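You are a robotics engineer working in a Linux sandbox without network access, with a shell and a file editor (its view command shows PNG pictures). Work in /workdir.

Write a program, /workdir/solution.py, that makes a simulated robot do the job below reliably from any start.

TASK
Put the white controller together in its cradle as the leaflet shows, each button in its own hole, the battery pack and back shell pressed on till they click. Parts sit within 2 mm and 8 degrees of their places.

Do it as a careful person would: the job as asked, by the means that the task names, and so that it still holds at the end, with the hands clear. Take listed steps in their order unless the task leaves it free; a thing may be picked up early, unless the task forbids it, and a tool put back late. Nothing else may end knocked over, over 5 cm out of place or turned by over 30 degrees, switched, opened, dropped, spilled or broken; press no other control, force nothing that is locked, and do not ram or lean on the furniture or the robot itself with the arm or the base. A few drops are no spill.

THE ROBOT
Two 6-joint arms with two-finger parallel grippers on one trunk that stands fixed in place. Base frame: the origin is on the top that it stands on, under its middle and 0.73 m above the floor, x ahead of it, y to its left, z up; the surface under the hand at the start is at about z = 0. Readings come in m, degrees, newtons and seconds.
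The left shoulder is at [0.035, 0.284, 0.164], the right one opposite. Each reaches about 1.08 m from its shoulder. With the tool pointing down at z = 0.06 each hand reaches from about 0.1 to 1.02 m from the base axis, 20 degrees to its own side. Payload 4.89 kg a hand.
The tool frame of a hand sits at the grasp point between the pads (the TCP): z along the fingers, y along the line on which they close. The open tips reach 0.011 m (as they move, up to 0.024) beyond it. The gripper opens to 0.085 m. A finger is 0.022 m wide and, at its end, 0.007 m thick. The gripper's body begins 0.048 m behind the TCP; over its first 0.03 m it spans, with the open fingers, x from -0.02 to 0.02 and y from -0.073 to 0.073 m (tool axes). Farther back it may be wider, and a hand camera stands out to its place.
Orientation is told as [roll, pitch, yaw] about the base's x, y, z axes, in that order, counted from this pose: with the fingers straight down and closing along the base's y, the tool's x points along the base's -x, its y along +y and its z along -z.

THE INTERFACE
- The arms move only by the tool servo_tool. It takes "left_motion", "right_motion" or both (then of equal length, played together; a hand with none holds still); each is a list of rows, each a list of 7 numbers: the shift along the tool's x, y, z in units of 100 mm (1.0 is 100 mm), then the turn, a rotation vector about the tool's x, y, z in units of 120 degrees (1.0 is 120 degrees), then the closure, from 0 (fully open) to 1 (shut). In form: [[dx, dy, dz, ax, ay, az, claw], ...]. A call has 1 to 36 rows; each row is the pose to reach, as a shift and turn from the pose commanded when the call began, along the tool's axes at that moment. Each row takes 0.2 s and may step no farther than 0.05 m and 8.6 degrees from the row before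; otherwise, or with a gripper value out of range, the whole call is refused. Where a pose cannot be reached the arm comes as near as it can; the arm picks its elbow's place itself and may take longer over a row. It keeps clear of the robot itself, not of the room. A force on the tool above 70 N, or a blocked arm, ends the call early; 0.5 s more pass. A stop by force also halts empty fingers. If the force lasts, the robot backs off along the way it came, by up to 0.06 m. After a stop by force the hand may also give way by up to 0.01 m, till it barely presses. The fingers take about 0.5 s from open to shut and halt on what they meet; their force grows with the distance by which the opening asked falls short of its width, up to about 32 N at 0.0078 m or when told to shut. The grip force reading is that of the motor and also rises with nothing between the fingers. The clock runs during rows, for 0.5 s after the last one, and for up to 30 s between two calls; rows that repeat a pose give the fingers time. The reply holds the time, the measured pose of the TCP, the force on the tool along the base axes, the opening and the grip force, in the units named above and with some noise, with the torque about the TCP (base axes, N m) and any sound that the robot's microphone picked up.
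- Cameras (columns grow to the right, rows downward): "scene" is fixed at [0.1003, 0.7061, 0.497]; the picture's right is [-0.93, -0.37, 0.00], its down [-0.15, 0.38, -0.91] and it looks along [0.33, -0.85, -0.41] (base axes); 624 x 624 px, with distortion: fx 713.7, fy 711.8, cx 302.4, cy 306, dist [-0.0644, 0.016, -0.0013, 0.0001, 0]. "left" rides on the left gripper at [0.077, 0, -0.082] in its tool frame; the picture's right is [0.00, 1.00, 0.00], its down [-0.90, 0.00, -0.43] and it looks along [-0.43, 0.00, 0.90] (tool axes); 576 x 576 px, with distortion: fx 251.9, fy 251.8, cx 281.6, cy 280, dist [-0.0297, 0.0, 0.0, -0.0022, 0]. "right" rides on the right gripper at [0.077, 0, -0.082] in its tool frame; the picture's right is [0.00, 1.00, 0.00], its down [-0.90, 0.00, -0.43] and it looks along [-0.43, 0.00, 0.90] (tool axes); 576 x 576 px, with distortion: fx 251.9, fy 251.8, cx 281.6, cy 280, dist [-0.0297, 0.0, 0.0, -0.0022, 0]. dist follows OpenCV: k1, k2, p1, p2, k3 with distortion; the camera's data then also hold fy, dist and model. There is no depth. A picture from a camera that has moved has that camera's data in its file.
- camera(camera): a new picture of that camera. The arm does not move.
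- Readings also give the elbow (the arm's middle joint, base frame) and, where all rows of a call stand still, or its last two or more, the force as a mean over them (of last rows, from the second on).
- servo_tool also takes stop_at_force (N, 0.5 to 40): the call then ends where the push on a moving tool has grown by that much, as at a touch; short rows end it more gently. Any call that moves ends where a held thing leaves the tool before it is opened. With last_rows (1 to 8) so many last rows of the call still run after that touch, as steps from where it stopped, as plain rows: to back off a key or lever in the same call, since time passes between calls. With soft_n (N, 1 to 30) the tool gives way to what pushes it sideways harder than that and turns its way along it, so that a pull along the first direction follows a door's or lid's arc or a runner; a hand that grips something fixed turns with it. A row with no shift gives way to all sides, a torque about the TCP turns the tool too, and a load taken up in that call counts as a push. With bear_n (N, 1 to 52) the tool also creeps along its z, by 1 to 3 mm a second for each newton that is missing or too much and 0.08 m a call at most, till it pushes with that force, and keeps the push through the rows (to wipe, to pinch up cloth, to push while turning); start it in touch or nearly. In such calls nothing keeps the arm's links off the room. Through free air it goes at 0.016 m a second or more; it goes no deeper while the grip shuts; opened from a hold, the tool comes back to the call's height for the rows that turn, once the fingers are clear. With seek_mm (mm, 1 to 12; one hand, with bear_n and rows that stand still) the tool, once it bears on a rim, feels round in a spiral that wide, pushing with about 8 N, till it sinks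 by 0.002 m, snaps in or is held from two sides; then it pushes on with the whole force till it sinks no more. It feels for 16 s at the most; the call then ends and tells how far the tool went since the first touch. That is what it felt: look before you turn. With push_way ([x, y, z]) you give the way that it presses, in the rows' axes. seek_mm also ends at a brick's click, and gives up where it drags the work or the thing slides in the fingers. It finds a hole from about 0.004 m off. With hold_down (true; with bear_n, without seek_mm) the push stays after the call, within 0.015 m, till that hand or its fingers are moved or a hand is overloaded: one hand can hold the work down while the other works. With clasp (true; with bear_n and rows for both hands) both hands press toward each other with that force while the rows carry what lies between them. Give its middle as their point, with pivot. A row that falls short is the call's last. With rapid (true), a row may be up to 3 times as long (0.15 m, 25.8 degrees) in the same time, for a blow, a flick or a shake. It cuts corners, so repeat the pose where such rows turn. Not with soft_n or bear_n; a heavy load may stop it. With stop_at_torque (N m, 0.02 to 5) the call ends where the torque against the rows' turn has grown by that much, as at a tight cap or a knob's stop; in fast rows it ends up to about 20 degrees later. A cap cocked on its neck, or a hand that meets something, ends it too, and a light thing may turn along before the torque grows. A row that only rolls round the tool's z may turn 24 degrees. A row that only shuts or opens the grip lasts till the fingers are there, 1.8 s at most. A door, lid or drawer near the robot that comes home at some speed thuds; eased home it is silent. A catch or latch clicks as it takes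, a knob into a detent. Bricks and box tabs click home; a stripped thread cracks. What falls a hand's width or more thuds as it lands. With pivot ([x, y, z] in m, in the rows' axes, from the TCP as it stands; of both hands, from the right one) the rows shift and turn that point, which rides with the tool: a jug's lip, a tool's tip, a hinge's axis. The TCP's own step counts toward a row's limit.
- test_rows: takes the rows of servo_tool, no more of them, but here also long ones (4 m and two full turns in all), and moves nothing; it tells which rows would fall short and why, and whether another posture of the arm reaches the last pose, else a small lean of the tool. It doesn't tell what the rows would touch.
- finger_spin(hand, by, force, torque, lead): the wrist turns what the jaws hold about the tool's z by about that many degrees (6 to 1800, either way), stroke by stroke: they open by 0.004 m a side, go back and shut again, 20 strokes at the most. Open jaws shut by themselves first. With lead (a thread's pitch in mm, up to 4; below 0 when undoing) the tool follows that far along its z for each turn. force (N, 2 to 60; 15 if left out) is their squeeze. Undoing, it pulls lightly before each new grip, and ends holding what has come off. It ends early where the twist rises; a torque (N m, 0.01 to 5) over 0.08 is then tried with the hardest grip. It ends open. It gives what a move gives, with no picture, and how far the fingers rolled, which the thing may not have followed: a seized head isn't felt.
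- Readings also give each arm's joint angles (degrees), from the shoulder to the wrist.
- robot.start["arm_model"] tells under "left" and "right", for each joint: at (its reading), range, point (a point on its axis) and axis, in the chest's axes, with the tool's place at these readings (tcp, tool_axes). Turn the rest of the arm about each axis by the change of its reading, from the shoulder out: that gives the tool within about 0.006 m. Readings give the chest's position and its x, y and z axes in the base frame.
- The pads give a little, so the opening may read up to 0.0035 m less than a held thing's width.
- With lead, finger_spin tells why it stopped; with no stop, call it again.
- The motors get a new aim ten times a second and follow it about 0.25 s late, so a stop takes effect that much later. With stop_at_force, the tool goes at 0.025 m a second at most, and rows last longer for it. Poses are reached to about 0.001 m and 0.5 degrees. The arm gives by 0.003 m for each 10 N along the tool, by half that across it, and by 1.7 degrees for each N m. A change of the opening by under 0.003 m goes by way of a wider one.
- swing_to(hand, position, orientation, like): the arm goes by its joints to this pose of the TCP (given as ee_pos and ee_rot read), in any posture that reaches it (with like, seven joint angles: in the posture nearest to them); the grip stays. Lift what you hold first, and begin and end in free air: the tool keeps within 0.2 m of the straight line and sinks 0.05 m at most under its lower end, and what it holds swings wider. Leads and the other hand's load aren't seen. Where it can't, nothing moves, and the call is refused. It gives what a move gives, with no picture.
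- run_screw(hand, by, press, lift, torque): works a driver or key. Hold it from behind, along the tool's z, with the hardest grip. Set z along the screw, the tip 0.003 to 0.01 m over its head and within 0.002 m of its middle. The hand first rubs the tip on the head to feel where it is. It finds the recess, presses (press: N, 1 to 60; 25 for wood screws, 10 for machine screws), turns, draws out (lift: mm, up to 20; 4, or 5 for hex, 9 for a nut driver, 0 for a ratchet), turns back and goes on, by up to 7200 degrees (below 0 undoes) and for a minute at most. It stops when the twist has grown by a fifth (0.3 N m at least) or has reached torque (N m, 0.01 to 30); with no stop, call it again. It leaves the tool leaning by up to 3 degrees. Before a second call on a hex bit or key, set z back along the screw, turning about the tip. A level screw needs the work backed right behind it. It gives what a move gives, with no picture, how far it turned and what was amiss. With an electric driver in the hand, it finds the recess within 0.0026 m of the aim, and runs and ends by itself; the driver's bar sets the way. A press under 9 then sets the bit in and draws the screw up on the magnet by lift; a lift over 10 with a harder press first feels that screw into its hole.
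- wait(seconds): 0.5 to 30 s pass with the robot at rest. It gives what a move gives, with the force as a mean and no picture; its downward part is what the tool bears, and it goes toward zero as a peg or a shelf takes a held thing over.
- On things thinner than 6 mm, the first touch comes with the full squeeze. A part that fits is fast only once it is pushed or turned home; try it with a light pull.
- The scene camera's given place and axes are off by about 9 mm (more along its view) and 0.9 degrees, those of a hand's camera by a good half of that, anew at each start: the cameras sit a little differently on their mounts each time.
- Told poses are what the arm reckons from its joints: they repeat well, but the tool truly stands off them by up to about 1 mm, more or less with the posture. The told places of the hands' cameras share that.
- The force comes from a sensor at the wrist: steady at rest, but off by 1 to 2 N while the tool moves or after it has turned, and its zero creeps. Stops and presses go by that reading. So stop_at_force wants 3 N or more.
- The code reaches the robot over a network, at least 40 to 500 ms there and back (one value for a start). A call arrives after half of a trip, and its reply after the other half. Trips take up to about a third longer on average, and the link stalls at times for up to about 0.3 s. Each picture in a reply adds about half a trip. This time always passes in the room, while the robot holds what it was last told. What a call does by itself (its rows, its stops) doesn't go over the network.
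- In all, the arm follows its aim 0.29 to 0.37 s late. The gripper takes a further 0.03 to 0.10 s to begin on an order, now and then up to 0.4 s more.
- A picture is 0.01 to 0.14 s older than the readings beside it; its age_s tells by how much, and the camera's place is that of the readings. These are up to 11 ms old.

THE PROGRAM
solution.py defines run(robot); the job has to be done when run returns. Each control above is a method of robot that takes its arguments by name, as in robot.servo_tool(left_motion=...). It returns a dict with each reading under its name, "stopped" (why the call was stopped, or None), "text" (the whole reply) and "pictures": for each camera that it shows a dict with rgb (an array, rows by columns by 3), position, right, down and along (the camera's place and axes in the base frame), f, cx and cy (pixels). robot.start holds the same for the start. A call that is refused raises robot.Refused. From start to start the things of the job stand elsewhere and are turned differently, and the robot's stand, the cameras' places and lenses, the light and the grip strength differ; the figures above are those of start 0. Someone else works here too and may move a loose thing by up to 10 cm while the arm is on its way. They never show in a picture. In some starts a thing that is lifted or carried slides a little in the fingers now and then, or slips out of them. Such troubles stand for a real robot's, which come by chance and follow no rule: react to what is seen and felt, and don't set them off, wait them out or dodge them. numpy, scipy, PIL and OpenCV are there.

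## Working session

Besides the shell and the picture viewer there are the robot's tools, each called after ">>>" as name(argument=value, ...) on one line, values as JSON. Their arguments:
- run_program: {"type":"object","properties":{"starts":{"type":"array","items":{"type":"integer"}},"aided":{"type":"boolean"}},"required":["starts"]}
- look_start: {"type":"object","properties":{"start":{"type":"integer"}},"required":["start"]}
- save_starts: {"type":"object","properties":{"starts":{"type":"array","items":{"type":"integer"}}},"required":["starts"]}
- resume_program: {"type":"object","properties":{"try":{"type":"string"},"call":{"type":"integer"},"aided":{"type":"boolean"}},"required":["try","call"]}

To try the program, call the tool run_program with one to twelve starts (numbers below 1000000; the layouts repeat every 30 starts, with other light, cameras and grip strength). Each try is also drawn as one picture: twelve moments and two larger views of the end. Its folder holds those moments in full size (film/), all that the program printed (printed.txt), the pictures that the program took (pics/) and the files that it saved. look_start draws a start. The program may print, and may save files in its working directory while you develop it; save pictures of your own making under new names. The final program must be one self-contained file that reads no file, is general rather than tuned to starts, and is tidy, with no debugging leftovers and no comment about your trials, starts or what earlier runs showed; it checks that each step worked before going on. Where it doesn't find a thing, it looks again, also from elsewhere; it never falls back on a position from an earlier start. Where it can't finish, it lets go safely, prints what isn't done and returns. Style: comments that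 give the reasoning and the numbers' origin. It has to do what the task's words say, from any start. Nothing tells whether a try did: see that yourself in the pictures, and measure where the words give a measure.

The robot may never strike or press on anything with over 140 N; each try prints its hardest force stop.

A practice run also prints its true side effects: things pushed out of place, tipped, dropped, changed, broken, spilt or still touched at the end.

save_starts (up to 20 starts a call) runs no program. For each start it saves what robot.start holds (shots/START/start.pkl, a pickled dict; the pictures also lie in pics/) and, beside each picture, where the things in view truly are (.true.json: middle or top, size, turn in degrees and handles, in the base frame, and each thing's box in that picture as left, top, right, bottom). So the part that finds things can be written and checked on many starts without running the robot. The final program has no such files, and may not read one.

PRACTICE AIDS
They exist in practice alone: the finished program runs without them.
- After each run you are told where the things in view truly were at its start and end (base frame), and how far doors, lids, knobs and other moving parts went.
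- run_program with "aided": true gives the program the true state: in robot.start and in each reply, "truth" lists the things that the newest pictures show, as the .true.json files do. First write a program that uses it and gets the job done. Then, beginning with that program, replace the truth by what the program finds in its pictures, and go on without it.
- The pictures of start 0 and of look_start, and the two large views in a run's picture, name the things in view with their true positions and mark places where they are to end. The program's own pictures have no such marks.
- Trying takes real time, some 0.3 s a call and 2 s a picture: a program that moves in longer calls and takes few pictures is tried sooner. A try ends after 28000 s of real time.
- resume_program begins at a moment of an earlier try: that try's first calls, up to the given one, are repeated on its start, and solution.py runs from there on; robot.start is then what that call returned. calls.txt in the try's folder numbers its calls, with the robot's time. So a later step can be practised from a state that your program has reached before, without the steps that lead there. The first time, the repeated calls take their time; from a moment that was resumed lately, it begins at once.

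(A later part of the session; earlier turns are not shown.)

```bash
cd /workdir && ls -la . src dev runs && cat src/m0_head.py src/m1_shapes.py
```

```text
.:
total 76
drwxr-xr-x  9 agent agent  4096 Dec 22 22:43 .
drwxr-xr-x 22 root  root   4096 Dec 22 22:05 ..
drwxr-xr-x  2 agent agent  4096 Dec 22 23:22 dev
drwxr-xr-x  2 agent agent  4096 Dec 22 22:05 pics
drwxr-xr-x 21 agent agent  4096 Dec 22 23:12 runs
drwxr-xr-x 22 agent agent  4096 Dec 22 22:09 shots
-rw-r--r--  1 agent agent 37547 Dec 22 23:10 solution.py
drwxr-xr-x  2 agent agent  4096 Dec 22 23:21 src
drwxr-xr-x  3 agent agent  4096 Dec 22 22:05 start0
drwxr-xr-x  2 agent agent  4096 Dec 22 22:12 v

dev:
total 128
drwxr-xr-x 2 agent agent  4096 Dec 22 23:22 .
drwxr-xr-x 9 agent agent  4096 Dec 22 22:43 ..
-rw-r--r-- 1 agent agent  4272 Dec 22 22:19 ba.py
-rw-r--r-- 1 agent agent  2872 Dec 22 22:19 base0.py
-rwxr-xr-x 1 agent agent    66 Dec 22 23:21 build.sh
-rw-r--r-- 1 agent agent  7349 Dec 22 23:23 cal.pkl
-rw-r--r-- 1 agent agent  1314 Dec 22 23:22 cal.py
-rw-r--r-- 1 agent agent   607 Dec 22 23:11 data.py
-rw-r--r-- 1 agent agent  1577 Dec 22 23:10 fake.py
-rw-r--r-- 1 agent agent  2799 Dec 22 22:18 geo.py
-rw-r--r-- 1 agent agent  1701 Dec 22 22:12 leafs.py
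-rw-r--r-- 1 agent agent  7211 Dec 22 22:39 poses9.pkl
-rw-r--r-- 1 agent agent  1444 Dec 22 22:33 prof.py
-rw-r--r-- 1 agent agent  1206 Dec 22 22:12 show.py
-rw-r--r-- 1 agent agent 45088 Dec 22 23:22 sol.py
-rw-r--r-- 1 agent agent   674 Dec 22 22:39 t1.py
-rw-r--r-- 1 agent agent  2423 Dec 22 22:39 t2.py
-rw-r--r-- 1 agent agent  1159 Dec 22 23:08 t3.py

runs:
total 84
drwxr-xr-x 21 agent agent 4096 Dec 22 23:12 .
drwxr-xr-x  9 agent agent 4096 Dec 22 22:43 ..
drwxr-xr-x  4 agent agent 4096 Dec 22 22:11 002_start0
drwxr-xr-x  4 agent agent 4096 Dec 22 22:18 003_start9
drwxr-xr-x  4 agent agent 4096 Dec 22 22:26 004_start9
drwxr-xr-x  4 agent agent 4096 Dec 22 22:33 005_start9
drwxr-xr-x  4 agent agent 4096 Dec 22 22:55 006_start12
drwxr-xr-x  4 agent agent 4096 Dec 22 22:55 006_start18
drwxr-xr-x  4 agent agent 4096 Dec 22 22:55 006_start2
drwxr-xr-x  4 agent agent 4096 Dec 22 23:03 007_start12
drwxr-xr-x  4 agent agent 4096 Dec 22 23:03 007_start18
drwxr-xr-x  4 agent agent 4096 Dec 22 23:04 007_start2
drwxr-xr-x  4 agent agent 4096 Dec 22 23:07 008_start2
drwxr-xr-x  4 agent agent 4096 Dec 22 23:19 009_start0
drwxr-xr-x  4 agent agent 4096 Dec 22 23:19 009_start1
drwxr-xr-x  4 agent agent 4096 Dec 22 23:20 009_start10
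drwxr-xr-x  4 agent agent 4096 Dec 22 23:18 009_start11
drwxr-xr-x  4 agent agent 4096 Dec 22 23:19 009_start13
drwxr-xr-x  4 agent agent 4096 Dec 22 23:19 009_start16
drwxr-xr-x  4 agent agent 4096 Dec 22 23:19 009_start3
drwxr-xr-x  4 agent agent 4096 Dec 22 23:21 009_start4

src:
total 68
drwxr-xr-x 2 agent agent  4096 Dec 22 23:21 .
drwxr-xr-x 9 agent agent  4096 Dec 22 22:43 ..
-rw-r--r-- 1 agent agent  6693 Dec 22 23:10 m0_head.py
-rw-r--r-- 1 agent agent  6016 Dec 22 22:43 m1_shapes.py
-rw-r--r-- 1 agent agent 14756 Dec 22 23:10 m2_kin.py
-rw-r--r-- 1 agent agent  6572 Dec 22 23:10 m3_move.py
-rw-r--r-- 1 agent agent 11051 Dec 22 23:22 m4_view.py
-rw-r--r-- 1 agent agent  3510 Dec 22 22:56 x_collect.py
-rw-r--r-- 1 agent agent  1362 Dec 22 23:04 x_probe.py
"""Puts the white controller together in its cradle, in the order of the leaflet.

1. The front shell is found, and both hand cameras are calibrated on it. Its frame
   is the work frame: x towards the shoulder keys, y to the left, z = 0 on the table.
2. The loose parts are spotted by colour. Just before it is fetched, each is
   measured by fitting its shape to close pictures.
3. A grip is chosen that fits both where the part lies and where it has to go. A
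   part that lies the wrong way up is first stood on a free place of the work board.
4. Over its seat the held part is measured against the shell by both cameras, so
   that neither a slide in the fingers nor the arm's own error matters. It is
   lowered under a force stop, let go, pressed if it has to click, and looked at.

Lengths are in mm, angles in degrees, forces in N; a pose is a 4 x 4 matrix.
"""
from functools import cached_property, lru_cache
from itertools import islice, product

import cv2
import numpy as np
from numpy.linalg import inv, norm
from scipy.optimize import least_squares
from scipy.spatial import ConvexHull
from scipy.spatial.transform import Rotation


class Setback(Exception):
    """A step did not work; the message tells what was seen or felt."""


# ---------------------------------------------------------------------- geometry

def shift(x=0.0, y=0.0, z=0.0):
    T = np.eye(4)
    T[:3, 3] = x, y, z
    return T


def turn(axis, angle):
    T = np.eye(4)
    T[:3, :3] = Rotation.from_euler(axis, angle, degrees=True).as_matrix()
    return T


def twist(step, about=(0.0, 0.0, 0.0)):
    """The motion for a shift (step[:3]) and a rotation vector about a point."""
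    T = np.eye(4)
    T[:3, :3] = cv2.Rodrigues(np.radians(step[3:]))[0]
    T[:3, 3] = about - T[:3, :3] @ about + step[:3]
    return T


def difference(A, B):
    """Shift and rotation vector that lead from pose B to pose A."""
    rotation = Rotation.from_matrix(A[:3, :3] @ B[:3, :3].T)
    return np.r_[A[:3, 3] - B[:3, 3], rotation.as_rotvec(degrees=True)]


def angle_between(A, B):
    """The angle between the orientations of poses, or of stacks of poses."""
    trace = (A[..., :3, :3] * B[..., :3, :3]).sum((-1, -2))
    return arccos((trace - 1) / 2)


def arccos(c):
    return np.degrees(np.arccos(np.clip(c, -1, 1)))


def unit(v):
    return v / np.maximum(norm(v, axis=-1, keepdims=True), 1e-9)


def placed(T, points):
    """Points (n x 3) carried by a pose, or by each of a stack of poses."""
    return points @ T[..., :3, :3].swapaxes(-1, -2) + T[..., None, :3, 3]


def point_of(T, point):
    return T[..., :3, :3] @ np.asarray(point, float) + T[..., :3, 3]


def line(A, B, step, angle=8.0):
    """Poses from A (left out) to B, at most `step` and `angle` apart."""
    d = difference(B, A)
    n = max(1, int(np.ceil(max(norm(d[:3]) / step, norm(d[3:]) / angle))))
    return np.array([twist(d * k / n, A[:3, 3]) @ A for k in range(1, n + 1)])


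def box(xs, ys, zs):
    return np.array(list(product(xs, ys, zs)), float)


def prism(outline, zs):
    return np.array([(x, y, z) for x, y in outline for z in zs], float)


def lathe(*profile, at=(0.0, 0.0), sides=28):
    """A turned piece from its (height, radius) pairs."""
    a = np.arange(sides) * 2 * np.pi / sides
    mean = 1 + (np.pi / sides) ** 2 / 3  # gives the polygon the circle's mean radius
    return np.vstack([np.c_[at[0] + mean * r * np.cos(a), at[1] + mean * r * np.sin(a), 0 * a + z]
                      for z, r in profile])


def both_sides(*pieces):
    return [piece * (1, side, 1) for piece in pieces for side in (1, -1)]


class Solid:
    """A union of convex pieces, each given by its corners."""

    def __init__(self, *pieces):
        self.pieces = pieces
        self.hulls = [ConvexHull(piece) for piece in pieces]
        self.faces = [np.unique(hull.equations.round(5), axis=0) for hull in self.hulls]
        self.planes = np.vstack(self.faces)
        self.first = np.cumsum([0] + [len(f) for f in self.faces[:-1]])
        self.corners = np.vstack(pieces)
        self.middle = (self.corners.min(0) + self.corners.max(0)) / 2
        self.radius = norm(self.corners - self.middle, axis=1).max()

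    def distance(self, points):
        """How far points are outside (below 0: inside); never too much."""
        height = points @ self.planes[:, :3].T + self.planes[:, 3]
        return np.maximum.reduceat(height, self.first, axis=-1).min(-1)

    def hides(self, eye, points, grow):
        """Whether the solid, grown by so much, cuts the sight line to each point."""
        a = points @ self.planes[:, :3].T + self.planes[:, 3] - grow
        b = eye @ self.planes[:, :3].T + self.planes[:, 3] - grow
        t = a / np.where(a == b, -1e-9, a - b)
        enter = np.maximum.reduceat(np.where(a > b, t, 0), self.first, axis=1)
        leave = np.minimum.reduceat(np.where(a > b, 1, t), self.first, axis=1)
        return (np.maximum(enter, 0) < np.minimum(leave, 1)).any(1)

    def skin(self, spacing):
        """Points that cover the surface."""
        points = [self.corners]
        for piece, hull in zip(self.pieces, self.hulls):
            for triangle in piece[hull.simplices]:
                n = int(np.ceil(1.5 * norm(triangle - np.roll(triangle, 1, 0), axis=1).max() / spacing))
                i, j = np.triu_indices(n + 1)
                points.append(np.c_[i, j - i, n - j] @ triangle / n)
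        points = np.vstack(points)
        keep = np.unique((points / spacing).round(), axis=0, return_index=True)[1]
        return points[keep]

    @cached_property
    def edges(self):
        """Samples of the outer edges: places, directions and both faces' normals."""
        spacing = np.clip(self.radius / 20, 1.0, 3.0)
        rows = []
        for piece, hull in zip(self.pieces, self.hulls):
            for face, k in product(range(len(hull.simplices)), range(3)):
                other = hull.neighbors[face, k]
                n1, n2 = hull.equations[[face, other], :3]
                if other > face and n1 @ n2 < 0.9999:
                    a, b = piece[np.delete(hull.simplices[face], k)]
                    n = max(1, round(norm(b - a) / spacing))
                    rows += [(a + (b - a) * (i + 0.5) / n, unit(b - a), n1, n2) for i in range(n)]
        at, along, n1, n2 = np.array(rows).transpose(1, 0, 2)
        # Where two pieces join, one of an edge's faces is buried: that is no edge.
        free = np.ones(len(at), bool)
        for n, m in ((n1, n2), (n2, n1)):
            onto_face = unit(n * (n * m).sum(1, keepdims=True) - m)
            free &= self.distance(at + 0.1 * n + 0.05 * onto_face) > 0
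        return at[free], along[free], n1[free], n2[free]


# ------------------------------------------------------------------------ shapes
# Sizes of the kit, measured in calibrated close pictures. A part's own frame has
# its origin underneath it, and its axes are the work frame's when it is seated.

BOARD_TOP = 14.0
FLOOR = 32.5  # inside the front shell
RIM = 46.3
WALL = 2.1
HALF_OUTLINE = [(45.1, 70), (35.1, 78.1), (-57, 78.1), (-68.1, 70.1), (-72.1, 56),
                (-68.1, 42), (-59, 34.9), (-37, 31.9), (-29.1, 25.9)]
OUTLINE = np.array(HALF_OUTLINE + [(x, -y) for x, y in HALF_OUTLINE[::-1]])
KEY_GAP = (33, 63)  # the far wall is open between these distances from the middle
# Step 2 of the leaflet tells which button goes where.
BUTTON_HOLES = {"pink": (-2, 46), "purple": (11, 33), "teal": (11, 59), "orange": (24, 46)}
STICK_HOLES = [(-12, 20), (-12, -20)]
CROSS_HOLE = (11, -46)


def chamfered(xs, ys, top, chamfer):
    """A box with a lead-in round its underside."""
    inward = np.array([chamfer, -chamfer])
    return np.vstack([box(xs, ys, (chamfer, top)), box(xs + inward, ys + inward, [0])])


def along_x(piece, height):
    return placed(shift(z=height) @ turn("y", 90), piece)


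def wall_runs():
    """Start and end of each straight run of the shell's wall, anticlockwise."""
    far, (inner, outer) = OUTLINE[0, 0], KEY_GAP
    runs = list(zip(OUTLINE[:-1], OUTLINE[1:]))
    runs += [((far, a), (far, b)) for a, b in ((-70, -outer), (-inner, inner), (outer, 70))]
    return np.array(runs)


def inward(a, b):
    return unit(np.array([a[1] - b[1], b[0] - a[0]]))


def shell_slab(zs):
    """The controller's outline, filled: the body and the two handles."""
    body = HALF_OUTLINE[:2] + [(-29.1, 78.1)]
    handle = [(-37, 78.1)] + HALF_OUTLINE[2:8]
    neck = [(-29.1, 78.1), (-37, 78.1)] + HALF_OUTLINE[7:]
    return [np.vstack(both_sides(prism(body, zs))), *both_sides(prism(handle, zs), prism(neck, zs))]


SHELL_WALLS = Solid(
    *[prism([a, b, a + WALL * inward(a, b), b + WALL * inward(a, b)], (30, RIM)) for a, b in wall_runs()],
    box((41.4, 43), (-12, 12), (FLOOR, 51.5)),  # tabs that guide the back shell
    box((-27, -25.4), (-5, 5), (FLOOR, 51.5)),
    *both_sides(box((-18, 4), (74.2, 76), (FLOOR, 51.5)),
                lathe((FLOOR, 3.5), (45, 3.5), at=(26, 16), sides=8),  # the board's posts and pins
                lathe((45, 1.8), (52, 1.8), at=(26, 16), sides=8),
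                lathe((FLOOR, 3.2), (45, 3.2), at=(-16, 60), sides=8)))
SHELL_FLOOR = Solid(*shell_slab((30, FLOOR)))
SHELL_RIBS = Solid(
    *[lathe((FLOOR, 7.2), (36, 7.2), at=hole, sides=12) for hole in BUTTON_HOLES.values()],
    *both_sides(box((37.6, 39.6), (36, 60), (FLOOR, 38.4)),  # behind a shoulder key
                box((-55, -39), (44.5, 46.5), (FLOOR, 41)),  # round a motor
                box((-55, -39), (65.5, 67.5), (FLOOR, 41)),
                box((-33, -31), (51, 61), (FLOOR, 40.5)),
                box((-63, -61), (51, 61), (FLOOR, 40.5))))

BOARD = Solid(box((-115, 165), (-320, 320), (0, BOARD_TOP)))
# What is fixed on the work board, all of it black: the cradle and the parts' holders.
HOLDERS = Solid(
    box((45.5, 53), (-20, 20), (BOARD_TOP, 37)),
    box((-37, -29.5), (-18, 18), (BOARD_TOP, 37)),
    *both_sides(box((-53, -30), (78.5, 86), (BOARD_TOP, 37))),
    *[lathe((BOARD_TOP, 9.3), (19, 9.3), at=(-60, y), sides=12) for y in (135, 172.5, 210, 247.5)],
    *[lathe((BOARD_TOP, 12.5), (19, 12.5), at=(0, y), sides=12) for y in (140, 195)],
    *[box((62, 98), (y - 13, y + 13), (BOARD_TOP, 19)) for y in (143, 198)],
    box((95, 139), (-58, 58), (BOARD_TOP, 23)))
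# An A3 sheet that leans back on a stand; the origin is the middle of its lower edge.
LEAFLET = Solid(np.vstack([box((0, 193), (-210, 210), [0]), box([140], (-210, 210), [265])]))

BUTTON = Solid(lathe((0, 3.8), (1.1, 4.9), (9, 4.9)), lathe((9, 6.2), (18, 6.2)))
STICK = Solid(lathe((0, 7.2), (1.2, 8.3), (4.2, 8.3)), lathe((4.2, 3.75), (9.5, 3.75)),
              lathe((9.5, 4.5), (13.9, 9), (17.7, 9)), lathe((17.7, 12.5), (19.2, 12.5)),
              lathe((19.2, 5.25), (28.2, 5.25)))
CROSS = Solid(chamfered((-11.7, 11.7), (-4, 4), 7.3, 1.1), chamfered((-4, 4), (-11.7, 11.7), 7.3, 1.1),
              lathe((7.3, 14.5), (8.8, 14.5)), lathe((8.8, 5.75), (18, 5.75)))
KEY = Solid(chamfered((-1.1, 1.1), (-17.5, 17.5), 12.8, 0.9), chamfered((1.1, 7.6), (-14.5, 14.5), 12.8, 1.2))
MOTOR = Solid(along_x(lathe((-9, 8.9), (9, 8.9)), 9), along_x(lathe((-13.5, 7.5), (13.5, 7.5)), 9))
CIRCUIT = Solid(box((-26, 26), (-66, 66), (0, 1.6)), box((13.2, 26.8), (-6.8, 6.8), (1.6, 10.6)))
BATTERY = Solid(chamfered((-15, 15), (-23, 23), 10, 1.0))
BACK = Solid(*shell_slab((0, 16)), box((-21.5, 18.5), (-27, 27), (16, 24)))


def tip_reach(gap):
    """How far the finger tips reach beyond the TCP: they swing on a 57 mm link."""
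    return np.sqrt(57.0 ** 2 - (gap / 2 - 5.9) ** 2) - 32.7


class Gripper:
    """The hand's shape in the tool frame, at one opening."""

    def __init__(self, gap):
        y, tip = gap / 2, tip_reach(gap)
        pad = np.vstack([box((-11, 11), (y, y + 7), (tip - 37.5, tip - 2)), box((-9, 9), (y, y + 7), [tip])])
        back = box((-8, 8), (y + 7, y + 13), (tip - 40, tip - 6))
        links = np.vstack([box((-16, 16), (y, y + 31), [tip - 38]), box((-20, 20), (y, y + 34), [tip - 55]),
                           box((-20, 20), (8, 73), [-78]), box((-20, 20), [73], [-52])])
        palm = np.vstack([box((-20, 20), (-22, 22), [-48]), lathe((-72, 38), (-142, 38), sides=12)])
        camera = [box((64, 103), (-15, 15), (-128, -75)), box((30, 64), (-15, 15), (-135, -115))]
        self.fingers = Solid(*both_sides(pad, back))
        self.body = Solid(*both_sides(links), palm, *camera)
        self.in_sight = Solid(*both_sides(pad, back, links), palm)

    @cached_property
    def finger_points(self):
        return self.fingers.skin(2.5)

    @cached_property
    def body_points(self):
        return self.body.skin(11.0)


@lru_cache(maxsize=None)
def gripper(gap):
    return Gripper(gap)
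```

```bash
cd /workdir && cat src/m2_kin.py src/m3_move.py
```

```text
# -------------------------------------------------------------------------- arms

OPEN = 85
TOOL_DOWN = np.diag([-1.0, 1.0, -1.0, 1.0])
MIRROR = np.diag([1.0, -1.0, 1.0, 1.0])
# Link lengths, from the joints' points in robot.start["arm_model"].
SHOULDER_Z, UPPER_ARM, FOREARM, WRIST_SIDE, WRIST_OUT, WRIST_TO_TCP = 164, 425, 392, 134, 100, 242
# The joints' ranges less a margin. The fifth is also kept 25 degrees from where the
# wrist is singular, as the arm would swing round fast there.
JOINT_LOW = np.array([-165, -90, 8, -60, 25, -170])
JOINT_HIGH = np.array([165, 105, 157, 265, 155, 170])
# The hand camera on its mount, as given; each is calibrated from there.
CAMERA_MOUNT = shift(77, 0, -82) @ turn("y", -25.5) @ turn("z", 90)


def chain(a, b, radius, count):
    """Balls (x, y, z, radius) that fill a link from a to b."""
    a, b = np.asarray(a, float)[..., None, :], np.asarray(b, float)[..., None, :]
    centres = a + (b - a) * np.linspace(0, 1, count)[:, None]
    return np.concatenate([centres, np.full_like(centres[..., :1], radius)], -1)


def ball_gap(A, B):
    """The least gap between two sets of balls, for each posture."""
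    a, b = A[..., :3], B[..., :3]
    square = (a * a).sum(-1)[..., None] + (b * b).sum(-1)[..., None, :] - 2 * a @ b.swapaxes(-1, -2)
    return (np.sqrt(np.maximum(square, 0)) - A[..., 3:] - B[..., None, :, 3]).min((-1, -2))


# The trunk between the arms, in the base frame: foot, bracket and mast.
TRUNK = np.vstack([chain((0, 0, 0), (0, 0, 25), 52, 2), chain((-100, 0, 98), (62, 0, 98), 28, 7),
                   chain((0, 0, 60), (-115, 0, 550), 26, 18)])


class Arm:
    """One arm's readings and kinematics. All poses are in the work frame."""

    def __init__(self, side, start):
        self.side = side
        self.mirror = MIRROR if side == "left" else np.eye(4)  # the left arm mirrors the right
        x, y, _ = np.array(start["arm_model"][side]["point"][0]) * 1000
        self.shoulder = np.array([x, -abs(y), SHOULDER_Z])
        self.frame = np.eye(4)  # the work frame in this arm's own reckoning
        self.mount = CAMERA_MOUNT
        self.opening = OPEN  # what the fingers were last told
        self.load = None  # the part in the hand
        self.other = None
        self.read(start)

    def read(self, reply):
        self.told = shift(*np.array(reply[self.side + "_ee_pos"]) * 1000)
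        self.told[:3, :3] = Rotation.from_euler("xyz", reply[self.side + "_ee_rot"], degrees=True).as_matrix()
        self.told = self.told @ TOOL_DOWN
        self.gap = reply[self.side + "_finger_gap"] * 1000
        self.force = np.array(reply[self.side + "_contact_force"])

    @property
    def pose(self):
        return inv(self.frame) @ self.told

    @property
    def hand(self):
        return gripper(int(np.clip(round(self.gap), 0, OPEN)))

    def joints(self, poses):
        """Joint angles for tool poses, elbow up; NaN where there are none."""
        T = self.mirror @ self.frame @ poses
        x, z = T[..., :3, 0], T[..., :3, 2]
        wrist = T[..., :3, 3] - WRIST_TO_TCP * z - self.shoulder
        with np.errstate(invalid="ignore"):
            pan = np.arctan2(wrist[..., 1], wrist[..., 0]) - np.arcsin(WRIST_SIDE / norm(wrist[..., :2], axis=-1))
            ahead = np.stack([np.cos(pan), np.sin(pan), 0 * pan], -1)
            aside = np.cross((0, 0, 1), ahead)
            out = unit(np.cross(z, aside))
            end = wrist - WRIST_OUT * out
            far, high = (end * ahead).sum(-1), end[..., 2]
            elbow = np.arccos((far ** 2 + high ** 2 - UPPER_ARM ** 2 - FOREARM ** 2) / (2 * UPPER_ARM * FOREARM))
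            lift = np.arctan2(far, high) - np.arctan2(FOREARM * np.sin(elbow), UPPER_ARM + FOREARM * np.cos(elbow))
            bend = np.arctan2(out[..., 2], (out * ahead).sum(-1)) + lift + elbow
            swivel = np.arccos((z * aside).sum(-1))
            roll = np.arctan2((x * np.cross(out, z)).sum(-1), -(x * out).sum(-1))
        return np.degrees(np.stack([pan, lift, elbow, bend, swivel, roll], -1))

    def balls(self, poses):
        """Balls round the foot, the long links, the wrist and the hand, as wide as the robot keeps clear."""
        pan, lift, elbow = np.moveaxis(np.radians(self.joints(poses))[..., :3, None], -2, 0)
        T = self.mirror @ self.frame @ poses
        up = np.array([0.0, 0.0, 1.0])
        ahead = np.concatenate([np.cos(pan), np.sin(pan), 0 * pan], -1)
        aside = np.cross(up, ahead)
        a = self.shoulder + 0 * ahead
        b = a + UPPER_ARM * (np.sin(lift) * ahead + np.cos(lift) * up)
        c = b + FOREARM * (np.sin(lift + elbow) * ahead + np.cos(lift + elbow) * up)
        wrist = point_of(T, (0, 0, -WRIST_TO_TCP))

        def on_tool(p, q, radius, count):
            return chain(point_of(T, p), point_of(T, q), radius, count)

        groups = ([chain(a * (1, 1, 0), a * (1, 1, 0.2), 78, 2), chain(a * (1, 1, 0.5), a, 64, 3)],
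                  [chain(a, a + 145 * aside, 82, 5), chain(a + 138 * aside, b + 138 * aside, 64, 12),
                   chain(b + 145 * aside, b, 64, 4), chain(b + 7 * aside, c + 7 * aside, 46, 12)],
                  [chain(c - 10 * aside, c + WRIST_SIDE * aside, 46, 5), chain(c + WRIST_SIDE * aside, wrist, 47, 4)],
                  [on_tool((0, 0, -255), (0, 0, -85), 44, 6), on_tool((0, -52, -62), (0, 52, -62), 26, 4),
                   on_tool((0, -45, -12), (0, 45, -12), 26, 4), on_tool((55, 0, -120), (84, 0, -100), 28, 2)])
        back = inv(self.frame) @ self.mirror
        groups = [np.concatenate(group, -2) for group in groups]
        return [np.concatenate([placed(back, g[..., :3]), g[..., 3:]], -1) for g in groups]

    def gap_to_other(self, poses, other_pose):
        return ball_gap(np.concatenate(self.balls(poses)[1:], -2), np.concatenate(self.other.balls(other_pose)))

    def sweep(self, start, goal):
        """Poses along the straight line, with the last joint turning evenly so that it stays in range."""
        roll = self.joints(np.array([start, goal]))[:, 5]
        axis = np.cross(start[:3, 2], goal[:3, 2])
        step = np.r_[goal[:3, 3] - start[:3, 3], unit(axis) * arccos(start[:3, 2] @ goal[:3, 2])]
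        shares = np.arange(1, 13) / 12
        poses = np.array([twist(step * s, start[:3, 3]) @ start for s in shares])
        return self.rolled(poses, roll[0] + shares * (roll[1] - roll[0]))

    def rolled(self, poses, rolls):
        """The poses with the last joint at these angles; None if one is out of reach."""
        spins = (rolls - self.joints(poses)[:, 5]) * self.mirror[1, 1]
        return None if np.isnan(spins).any() else [T @ turn("z", spin) for T, spin in zip(poses, spins)]

    def rests(self):
        """Poses out of the other arm's way: beside the board, or high above it."""
        return [inv(self.frame) @ self.mirror @ shift(*self.shoulder[:2]) @ turn("z", pan)
                @ shift(far, WRIST_SIDE, high) @ self.mirror @ TOOL_DOWN
                for pan, far, high in ((0, 290, 200), (0, 330, 540), (35, 290, 640))]

    def effort(self, poses, start=None):
        """Roughly the seconds that it takes to get to each pose."""
        start = self.pose if start is None else start
        roll = abs(self.joints(poses)[..., 5] - self.joints(start)[..., 5])
        return np.maximum(norm(poses[..., :3, 3] - start[..., :3, 3], axis=-1) / 200,
                          np.maximum(roll, angle_between(poses, start)) / 40)


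def paced(poses, step, angle=8.0):
    """Rows at an even pace along a way through poses; the first pose is left out."""
    poses = np.array(poses)
    cost = np.maximum(norm(np.diff(poses[:, :3, 3], axis=0), axis=1) / step,
                      angle_between(poses[1:], poses[:-1]) / angle) + 1e-6
    total = np.r_[0, np.cumsum(cost)]
    rows = []
    for s in np.linspace(0, total[-1], int(np.ceil(total[-1])) + 1)[1:]:
        k = min(np.searchsorted(total, s), len(cost)) - 1
        share = (s - total[k]) / cost[k]
        rows.append(twist(difference(poses[k + 1], poses[k]) * share, poses[k, :3, 3]) @ poses[k])
    return np.array(rows)


# -------------------------------------------------------------------- free space

class Relief:
    """The height of what stands on the table, on a 0.5 mm grid."""

    CELL = 0.5
    LOW, HIGH = np.array([-330, -560]), np.array([450, 560])

    def __init__(self, bodies=(), under=None):
        shape = ((self.HIGH - self.LOW) / self.CELL).astype(int)
        self.height = np.zeros(shape, np.float32) if under is None else under.height.copy()
        self.grown = {}
        for solid, T in bodies:
            for piece, faces in zip(solid.pieces, solid.faces):
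                self._raise(placed(T, piece), faces @ inv(T))

    def _cells(self, points):
        cells = np.rint((points[..., :2] - self.LOW) / self.CELL).astype(np.int32)
        return np.clip(cells, 0, np.array(self.height.shape) - 1)

    def _raise(self, corners, faces):
        cells = self._cells(corners)
        low, high = cells.min(0), cells.max(0) + 1
        cover = np.zeros(high - low, np.uint8)
        cv2.fillConvexPoly(cover, cv2.convexHull((cells - low)[:, ::-1].astype(np.int32)), 1)
        x, y = (np.arange(low[k], high[k]) * self.CELL + self.LOW[k] for k in (0, 1))
        top = np.full(cover.shape, corners[:, 2].max())
        for a, b, c, d in faces[faces[:, 2] > 0.2]:
            top = np.minimum(top, -(a * x[:, None] + b * y + d) / c)
        patch = self.height[low[0]:high[0], low[1]:high[1]]
        np.maximum(patch, top * cover, out=patch)

    def under(self, points, margin=0.0):
        """The greatest height within the margin of each point."""
        if margin not in self.grown:
            size = 2 * round(margin / self.CELL) + 1
            shape = cv2.MORPH_ELLIPSE if margin < 10 else cv2.MORPH_RECT
            self.grown[margin] = cv2.dilate(self.height, cv2.getStructuringElement(shape, (size, size)))
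        cells = self._cells(points)
        return self.grown[margin][cells[..., 0], cells[..., 1]]

    def room(self, poses, points, margin):
        """For each pose, how far the points could sink before one meets something."""
        rooms = [np.zeros(0)]
        for k in range(0, len(poses), 200):
            at = placed(poses[k:k + 200], points)
            rooms.append((at[..., 2] - self.under(at, margin)).min(-1))
        return np.concatenate(rooms)


class Space:
    """Where the arms may go. The robot keeps clear of itself but not of the room."""

    CLEAR = 54.0  # no loose part reaches this high, wherever it may have been put
    ROOMY = 12.0
    WALLS = (400.0, 565.0)  # how far the bench's corner leaves room ahead and to the right

    def __init__(self):
        self.leaflet = None
        self.fixed = Relief()

    def furnish(self, leaflet):
        self.leaflet = leaflet
        bodies = [(solid, np.eye(4)) for solid in (BOARD, HOLDERS, SHELL_FLOOR, SHELL_RIBS, SHELL_WALLS)]
        self.fixed = Relief(bodies + [(LEAFLET, leaflet)])

    def slack(self, arm, poses):
        """For each pose, the links' least gap to the room and the robot; below 0 if out of reach."""
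        q = arm.joints(poses)
        slack = np.nan_to_num(self.ROOMY + 3 * np.minimum(q - JOINT_LOW, JOINT_HIGH - q).min(-1), nan=-99.0)
        good = slack > 0
        if good.any():
            foot, links, wrist, hand = arm.balls(poses[good])
            moving = np.concatenate([links, wrist, hand], 1)
            trunk = np.c_[placed(inv(arm.frame), TRUNK[:, :3]), TRUNK[:, 3]]
            upper = np.concatenate([links[:, 8:], wrist, hand[:, :4]], 1)  # the relief sees to the rest
            gaps = [slack[good], ball_gap(hand, np.concatenate([foot, links], 1)), ball_gap(moving, trunk),
                    ball_gap(wrist, np.concatenate([foot, links[:, :17]], 1)),
                    (upper[..., 2] - upper[..., 3]).min(1) - self.CLEAR]
            if self.leaflet is not None:
                gaps += [(LEAFLET.distance(placed(inv(self.leaflet), upper[..., :3])) - upper[..., 3]).min(1),
                         self.WALLS[0] - (moving[..., 0] + moving[..., 3]).max(1),
                         self.WALLS[1] + (moving[:, 24:, 1] - moving[:, 24:, 3]).min(1)]
            slack[good] = np.min(gaps, 0)
        return slack

    def usable(self, arm, poses):
        """Whether each pose is well in reach, if need be with the other arm out of the way."""
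        good = self.slack(arm, poses) > self.ROOMY
        if good.any():
            gaps = [arm.gap_to_other(poses[good], rest) for rest in arm.other.rests()]
            good[good] = np.max(gaps, 0) > self.ROOMY + 3
        return good

    def aloft(self, poses, points, margin=6.0):
        """How far the points stay above all that is fixed and all that may lie about."""
        lowest = (poses[:, 2, :3] @ points.T).min(1) + poses[:, 2, 3]
        return np.minimum(self.fixed.room(poses, points, margin) - 3, lowest - self.CLEAR)

    def ways(self, arm, goal, points, other_pose):
        """Yields ways through free air, the lowest and most direct first."""
        ends = np.array([arm.pose, goal])
        # An end that is a little tight itself must not rule out every way.
        height = min(0.0, self.aloft(ends, points).min()) - 0.5
        slack = min(5.0, self.slack(arm, ends).min() - 1)
        gaps = arm.gap_to_other(ends, other_pose)
        apart = min(self.ROOMY, gaps[0] - 1)
        for stops in self._detours(arm, *ends) if gaps[1] >= apart else ():
            stops = [ends[0], *stops, goal]
            legs = [arm.sweep(a, b) for a, b in zip(stops, stops[1:])]
            if all(legs):
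                way = [ends[0]] + [T for leg in legs for T in leg]
                probe = paced(way, 12.0, 6.0)
                if (self.slack(arm, probe).min() >= slack and self.aloft(probe, points).min() >= height
                        and arm.gap_to_other(probe, other_pose).min() >= apart):
                    yield way

    @staticmethod
    def _detours(arm, start, goal):
        yield []
        for lift in (12, 30, 70, 140):
            top = min(start[2, 3], goal[2, 3]) + lift
            yield [shift(z=top - T[2, 3]) @ T for T in (start, goal) if T[2, 3] < top]
        # Otherwise the hand is turned, upright, at a place with more room.
        random = np.random.default_rng(0)
        rolls = arm.joints(np.array([start, goal]))[:, 5]
        for _ in range(25):
            share = random.uniform(0.2, 1.0)
            roomy = point_of(inv(arm.frame) @ arm.mirror, random.uniform((230, -220, 120), (360, 0, 300)))
            stops = np.array([shift(*(T[:3, 3] + share * (roomy - T[:3, 3]))) @ TOOL_DOWN for T in (start, goal)])
            stops = arm.rolled(stops, rolls)
            if stops:
                yield stops


# ------------------------------------------------------------------------ motion

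def sight_poses():
    """Tool poses that have the origin in the clear part of the picture, and the way to the camera."""
    poses, outward = [], []
    # `off` is the sight line's angle from the tool's z: 25.5 is the picture's middle.
    for yaw, lean, off in product(range(0, 360, 15), (-45, -30, -15, 0, 12, 24, 36), (-2, 10, 22, 32)):
        T = turn("z", yaw) @ turn("y", -lean) @ TOOL_DOWN
        poses.append(T @ shift(*-CAMERA_MOUNT[:3, 3]))
        outward.append(-(T @ turn("y", -off))[:3, 2])
    return np.array(poses), np.array(outward)


SIGHT_POSES, SIGHT_LINES = sight_poses()


class Rig:
    """Moves the two arms and takes their pictures."""

    def __init__(self, robot):
        self.robot = robot
        self.space = Space()
        self.arms = left, right = Arm("left", robot.start), Arm("right", robot.start)
        left.other, right.other = right, left

    @staticmethod
    def rows(arm, origin, poses):
        """The servo's rows for poses. Past half a turn, rotation vectors count on instead of flipping."""
        claw = float(np.clip(1 - arm.opening / OPEN, 0, 1))
        rows, last = [], np.zeros(3)
        for T in poses:
            step = difference(inv(origin) @ T, np.eye(4))
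            last = min(step[3:], step[3:] - 360 * unit(step[3:]), key=lambda v: norm(v - last))
            rows.append([*(step[:3] / 100).tolist(), *(last / 120).tolist(), claw])
        return {arm.side + "_motion": rows}

    def run(self, arm, poses, opening=None, **options):
        """Plays poses as rows; gives the last reply, which is the one that stopped, if any did."""
        if opening is not None:
            arm.opening = opening
        origin, poses = arm.pose, np.array(poses)
        while len(poses):
            count = np.argmax(np.r_[angle_between(poses[:36], origin) > 170, True])
            reply = self.robot.servo_tool(**self.rows(arm, origin, poses[:count]), **options)
            for each in self.arms:
                each.read(reply)
            origin, poses = poses[count - 1], poses[count:]
            if reply["stopped"] or norm(arm.pose[:3, 3] - origin[:3, 3]) > 10:
                break
        return reply

    def confirmed(self, arm, poses):
        """Where the model finds little room, the robot itself is asked whether it would get through."""
        poses = np.array(poses)
        if min(self.space.slack(arm, poses).min(), arm.gap_to_other(poses, arm.other.pose).min()) > 28:
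            return True
        some = poses[np.unique(np.linspace(0, len(poses) - 1, 36).round().astype(int))]
        return "fall short" not in self.robot.test_rows(**self.rows(arm, arm.pose, some))["text"]

    def fingers(self, arm, opening):
        return self.run(arm, [arm.pose], opening)

    def slide(self, arm, goal, step=20.0, opening=None, **options):
        """A short straight move. The repeated row lets the arm, 0.35 s late, come to rest."""
        return self.run(arm, [*line(arm.pose, goal, step), goal], opening, **options)

    def bulk(self, arm, opening=None):
        """Points on the hand and on what it holds, in the tool frame."""
        hands = [arm.hand] if opening is None else [arm.hand, gripper(round(opening))]
        points = [p for hand in hands for p in (hand.body_points, hand.fingers.corners, hand.finger_points[::6])]
        if arm.load is not None:
            points.append(placed(arm.load.in_hand, arm.load.kind.skin))
        return np.vstack(points)

    def go(self, arm, goal, opening=None, then=()):
        """Goes to a pose, with the other arm left where it is; False if there is no way."""
        ways = self.space.ways(arm, goal, self.bulk(arm, opening), arm.other.pose)
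        for way in islice(ways, 3):
            poses = [*paced(way, 45.0 if arm.load is None else 35.0), goal]
            if self.confirmed(arm, [*poses, *then]):
                reply = self.run(arm, poses, opening)
                miss = difference(goal, arm.pose)
                if reply["stopped"] or norm(miss[:3]) > 6 or norm(miss[3:]) > 3:
                    raise Setback(f"the {arm.side} arm ended {norm(miss[:3]):.0f} mm short: {reply['stopped']}")
                return True
        return False

    def make_room(self, arm, poses):
        """Takes the other arm away if it is near any of these poses."""
        poses, rests = np.array(poses), arm.other.rests()
        now = arm.gap_to_other(poses, arm.other.pose).min()
        gaps = [min(arm.gap_to_other(poses, rest).min(), 30) for rest in rests]
        for k in np.argsort(np.negative(gaps), kind="stable") if now < 15 else ():
            if gaps[k] > now + 1 and self.go(arm.other, rests[k]):
                break

    def travel(self, arm, goal, opening=None, then=()):
        """Through free air to a pose; the other arm makes room, also for the poses that will follow."""
        self.make_room(arm, [goal, *then])
        for rest in [None, *arm.other.rests()]:
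            if (rest is None or self.go(arm.other, rest)) and self.go(arm, goal, opening, then):
                return
        raise Setback(f"no free way for the {arm.side} arm")

    def viewpoints(self, arm, target, distance, slant, taken=(), screens=()):
        """Poses that show the target, best first, with their costs.

        The sight line should be `slant` from the vertical and well apart from those already taken.
        """
        fit = abs(arccos(SIGHT_LINES[:, 2]) - slant) / 12
        for outward in taken:
            fit = fit + np.maximum(0, 55 - arccos(SIGHT_LINES @ outward)) / 7
        poses, costs = [], []
        for factor in (1.0, 1.25, 1.6, 2.1):
            T = SIGHT_POSES.copy()
            T[:, :3, 3] += target + SIGHT_LINES * distance * factor
            poses.append(T)
            costs.append(fit + 5 * np.log(factor) + 0.5 * np.nan_to_num(arm.effort(T), nan=99.0))
        poses, costs = np.concatenate(poses), np.concatenate(costs)
        points = self.bulk(arm, OPEN)
        for batch in np.array_split(np.argsort(costs), 12):
            batch = batch[self.space.aloft(poses[batch], points, 10.0) > 1]
            batch = batch[self.space.usable(arm, poses[batch])]
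            for solid, T in screens:
                eyes = placed(inv(T), point_of(poses[batch], CAMERA_MOUNT[:3, 3]))
                batch = batch[~solid.hides(point_of(inv(T), target), eyes, 0.0)] if len(batch) else batch
            if len(batch):
                return poses[batch], costs[batch]
        return poses[:0], costs[:0]
```

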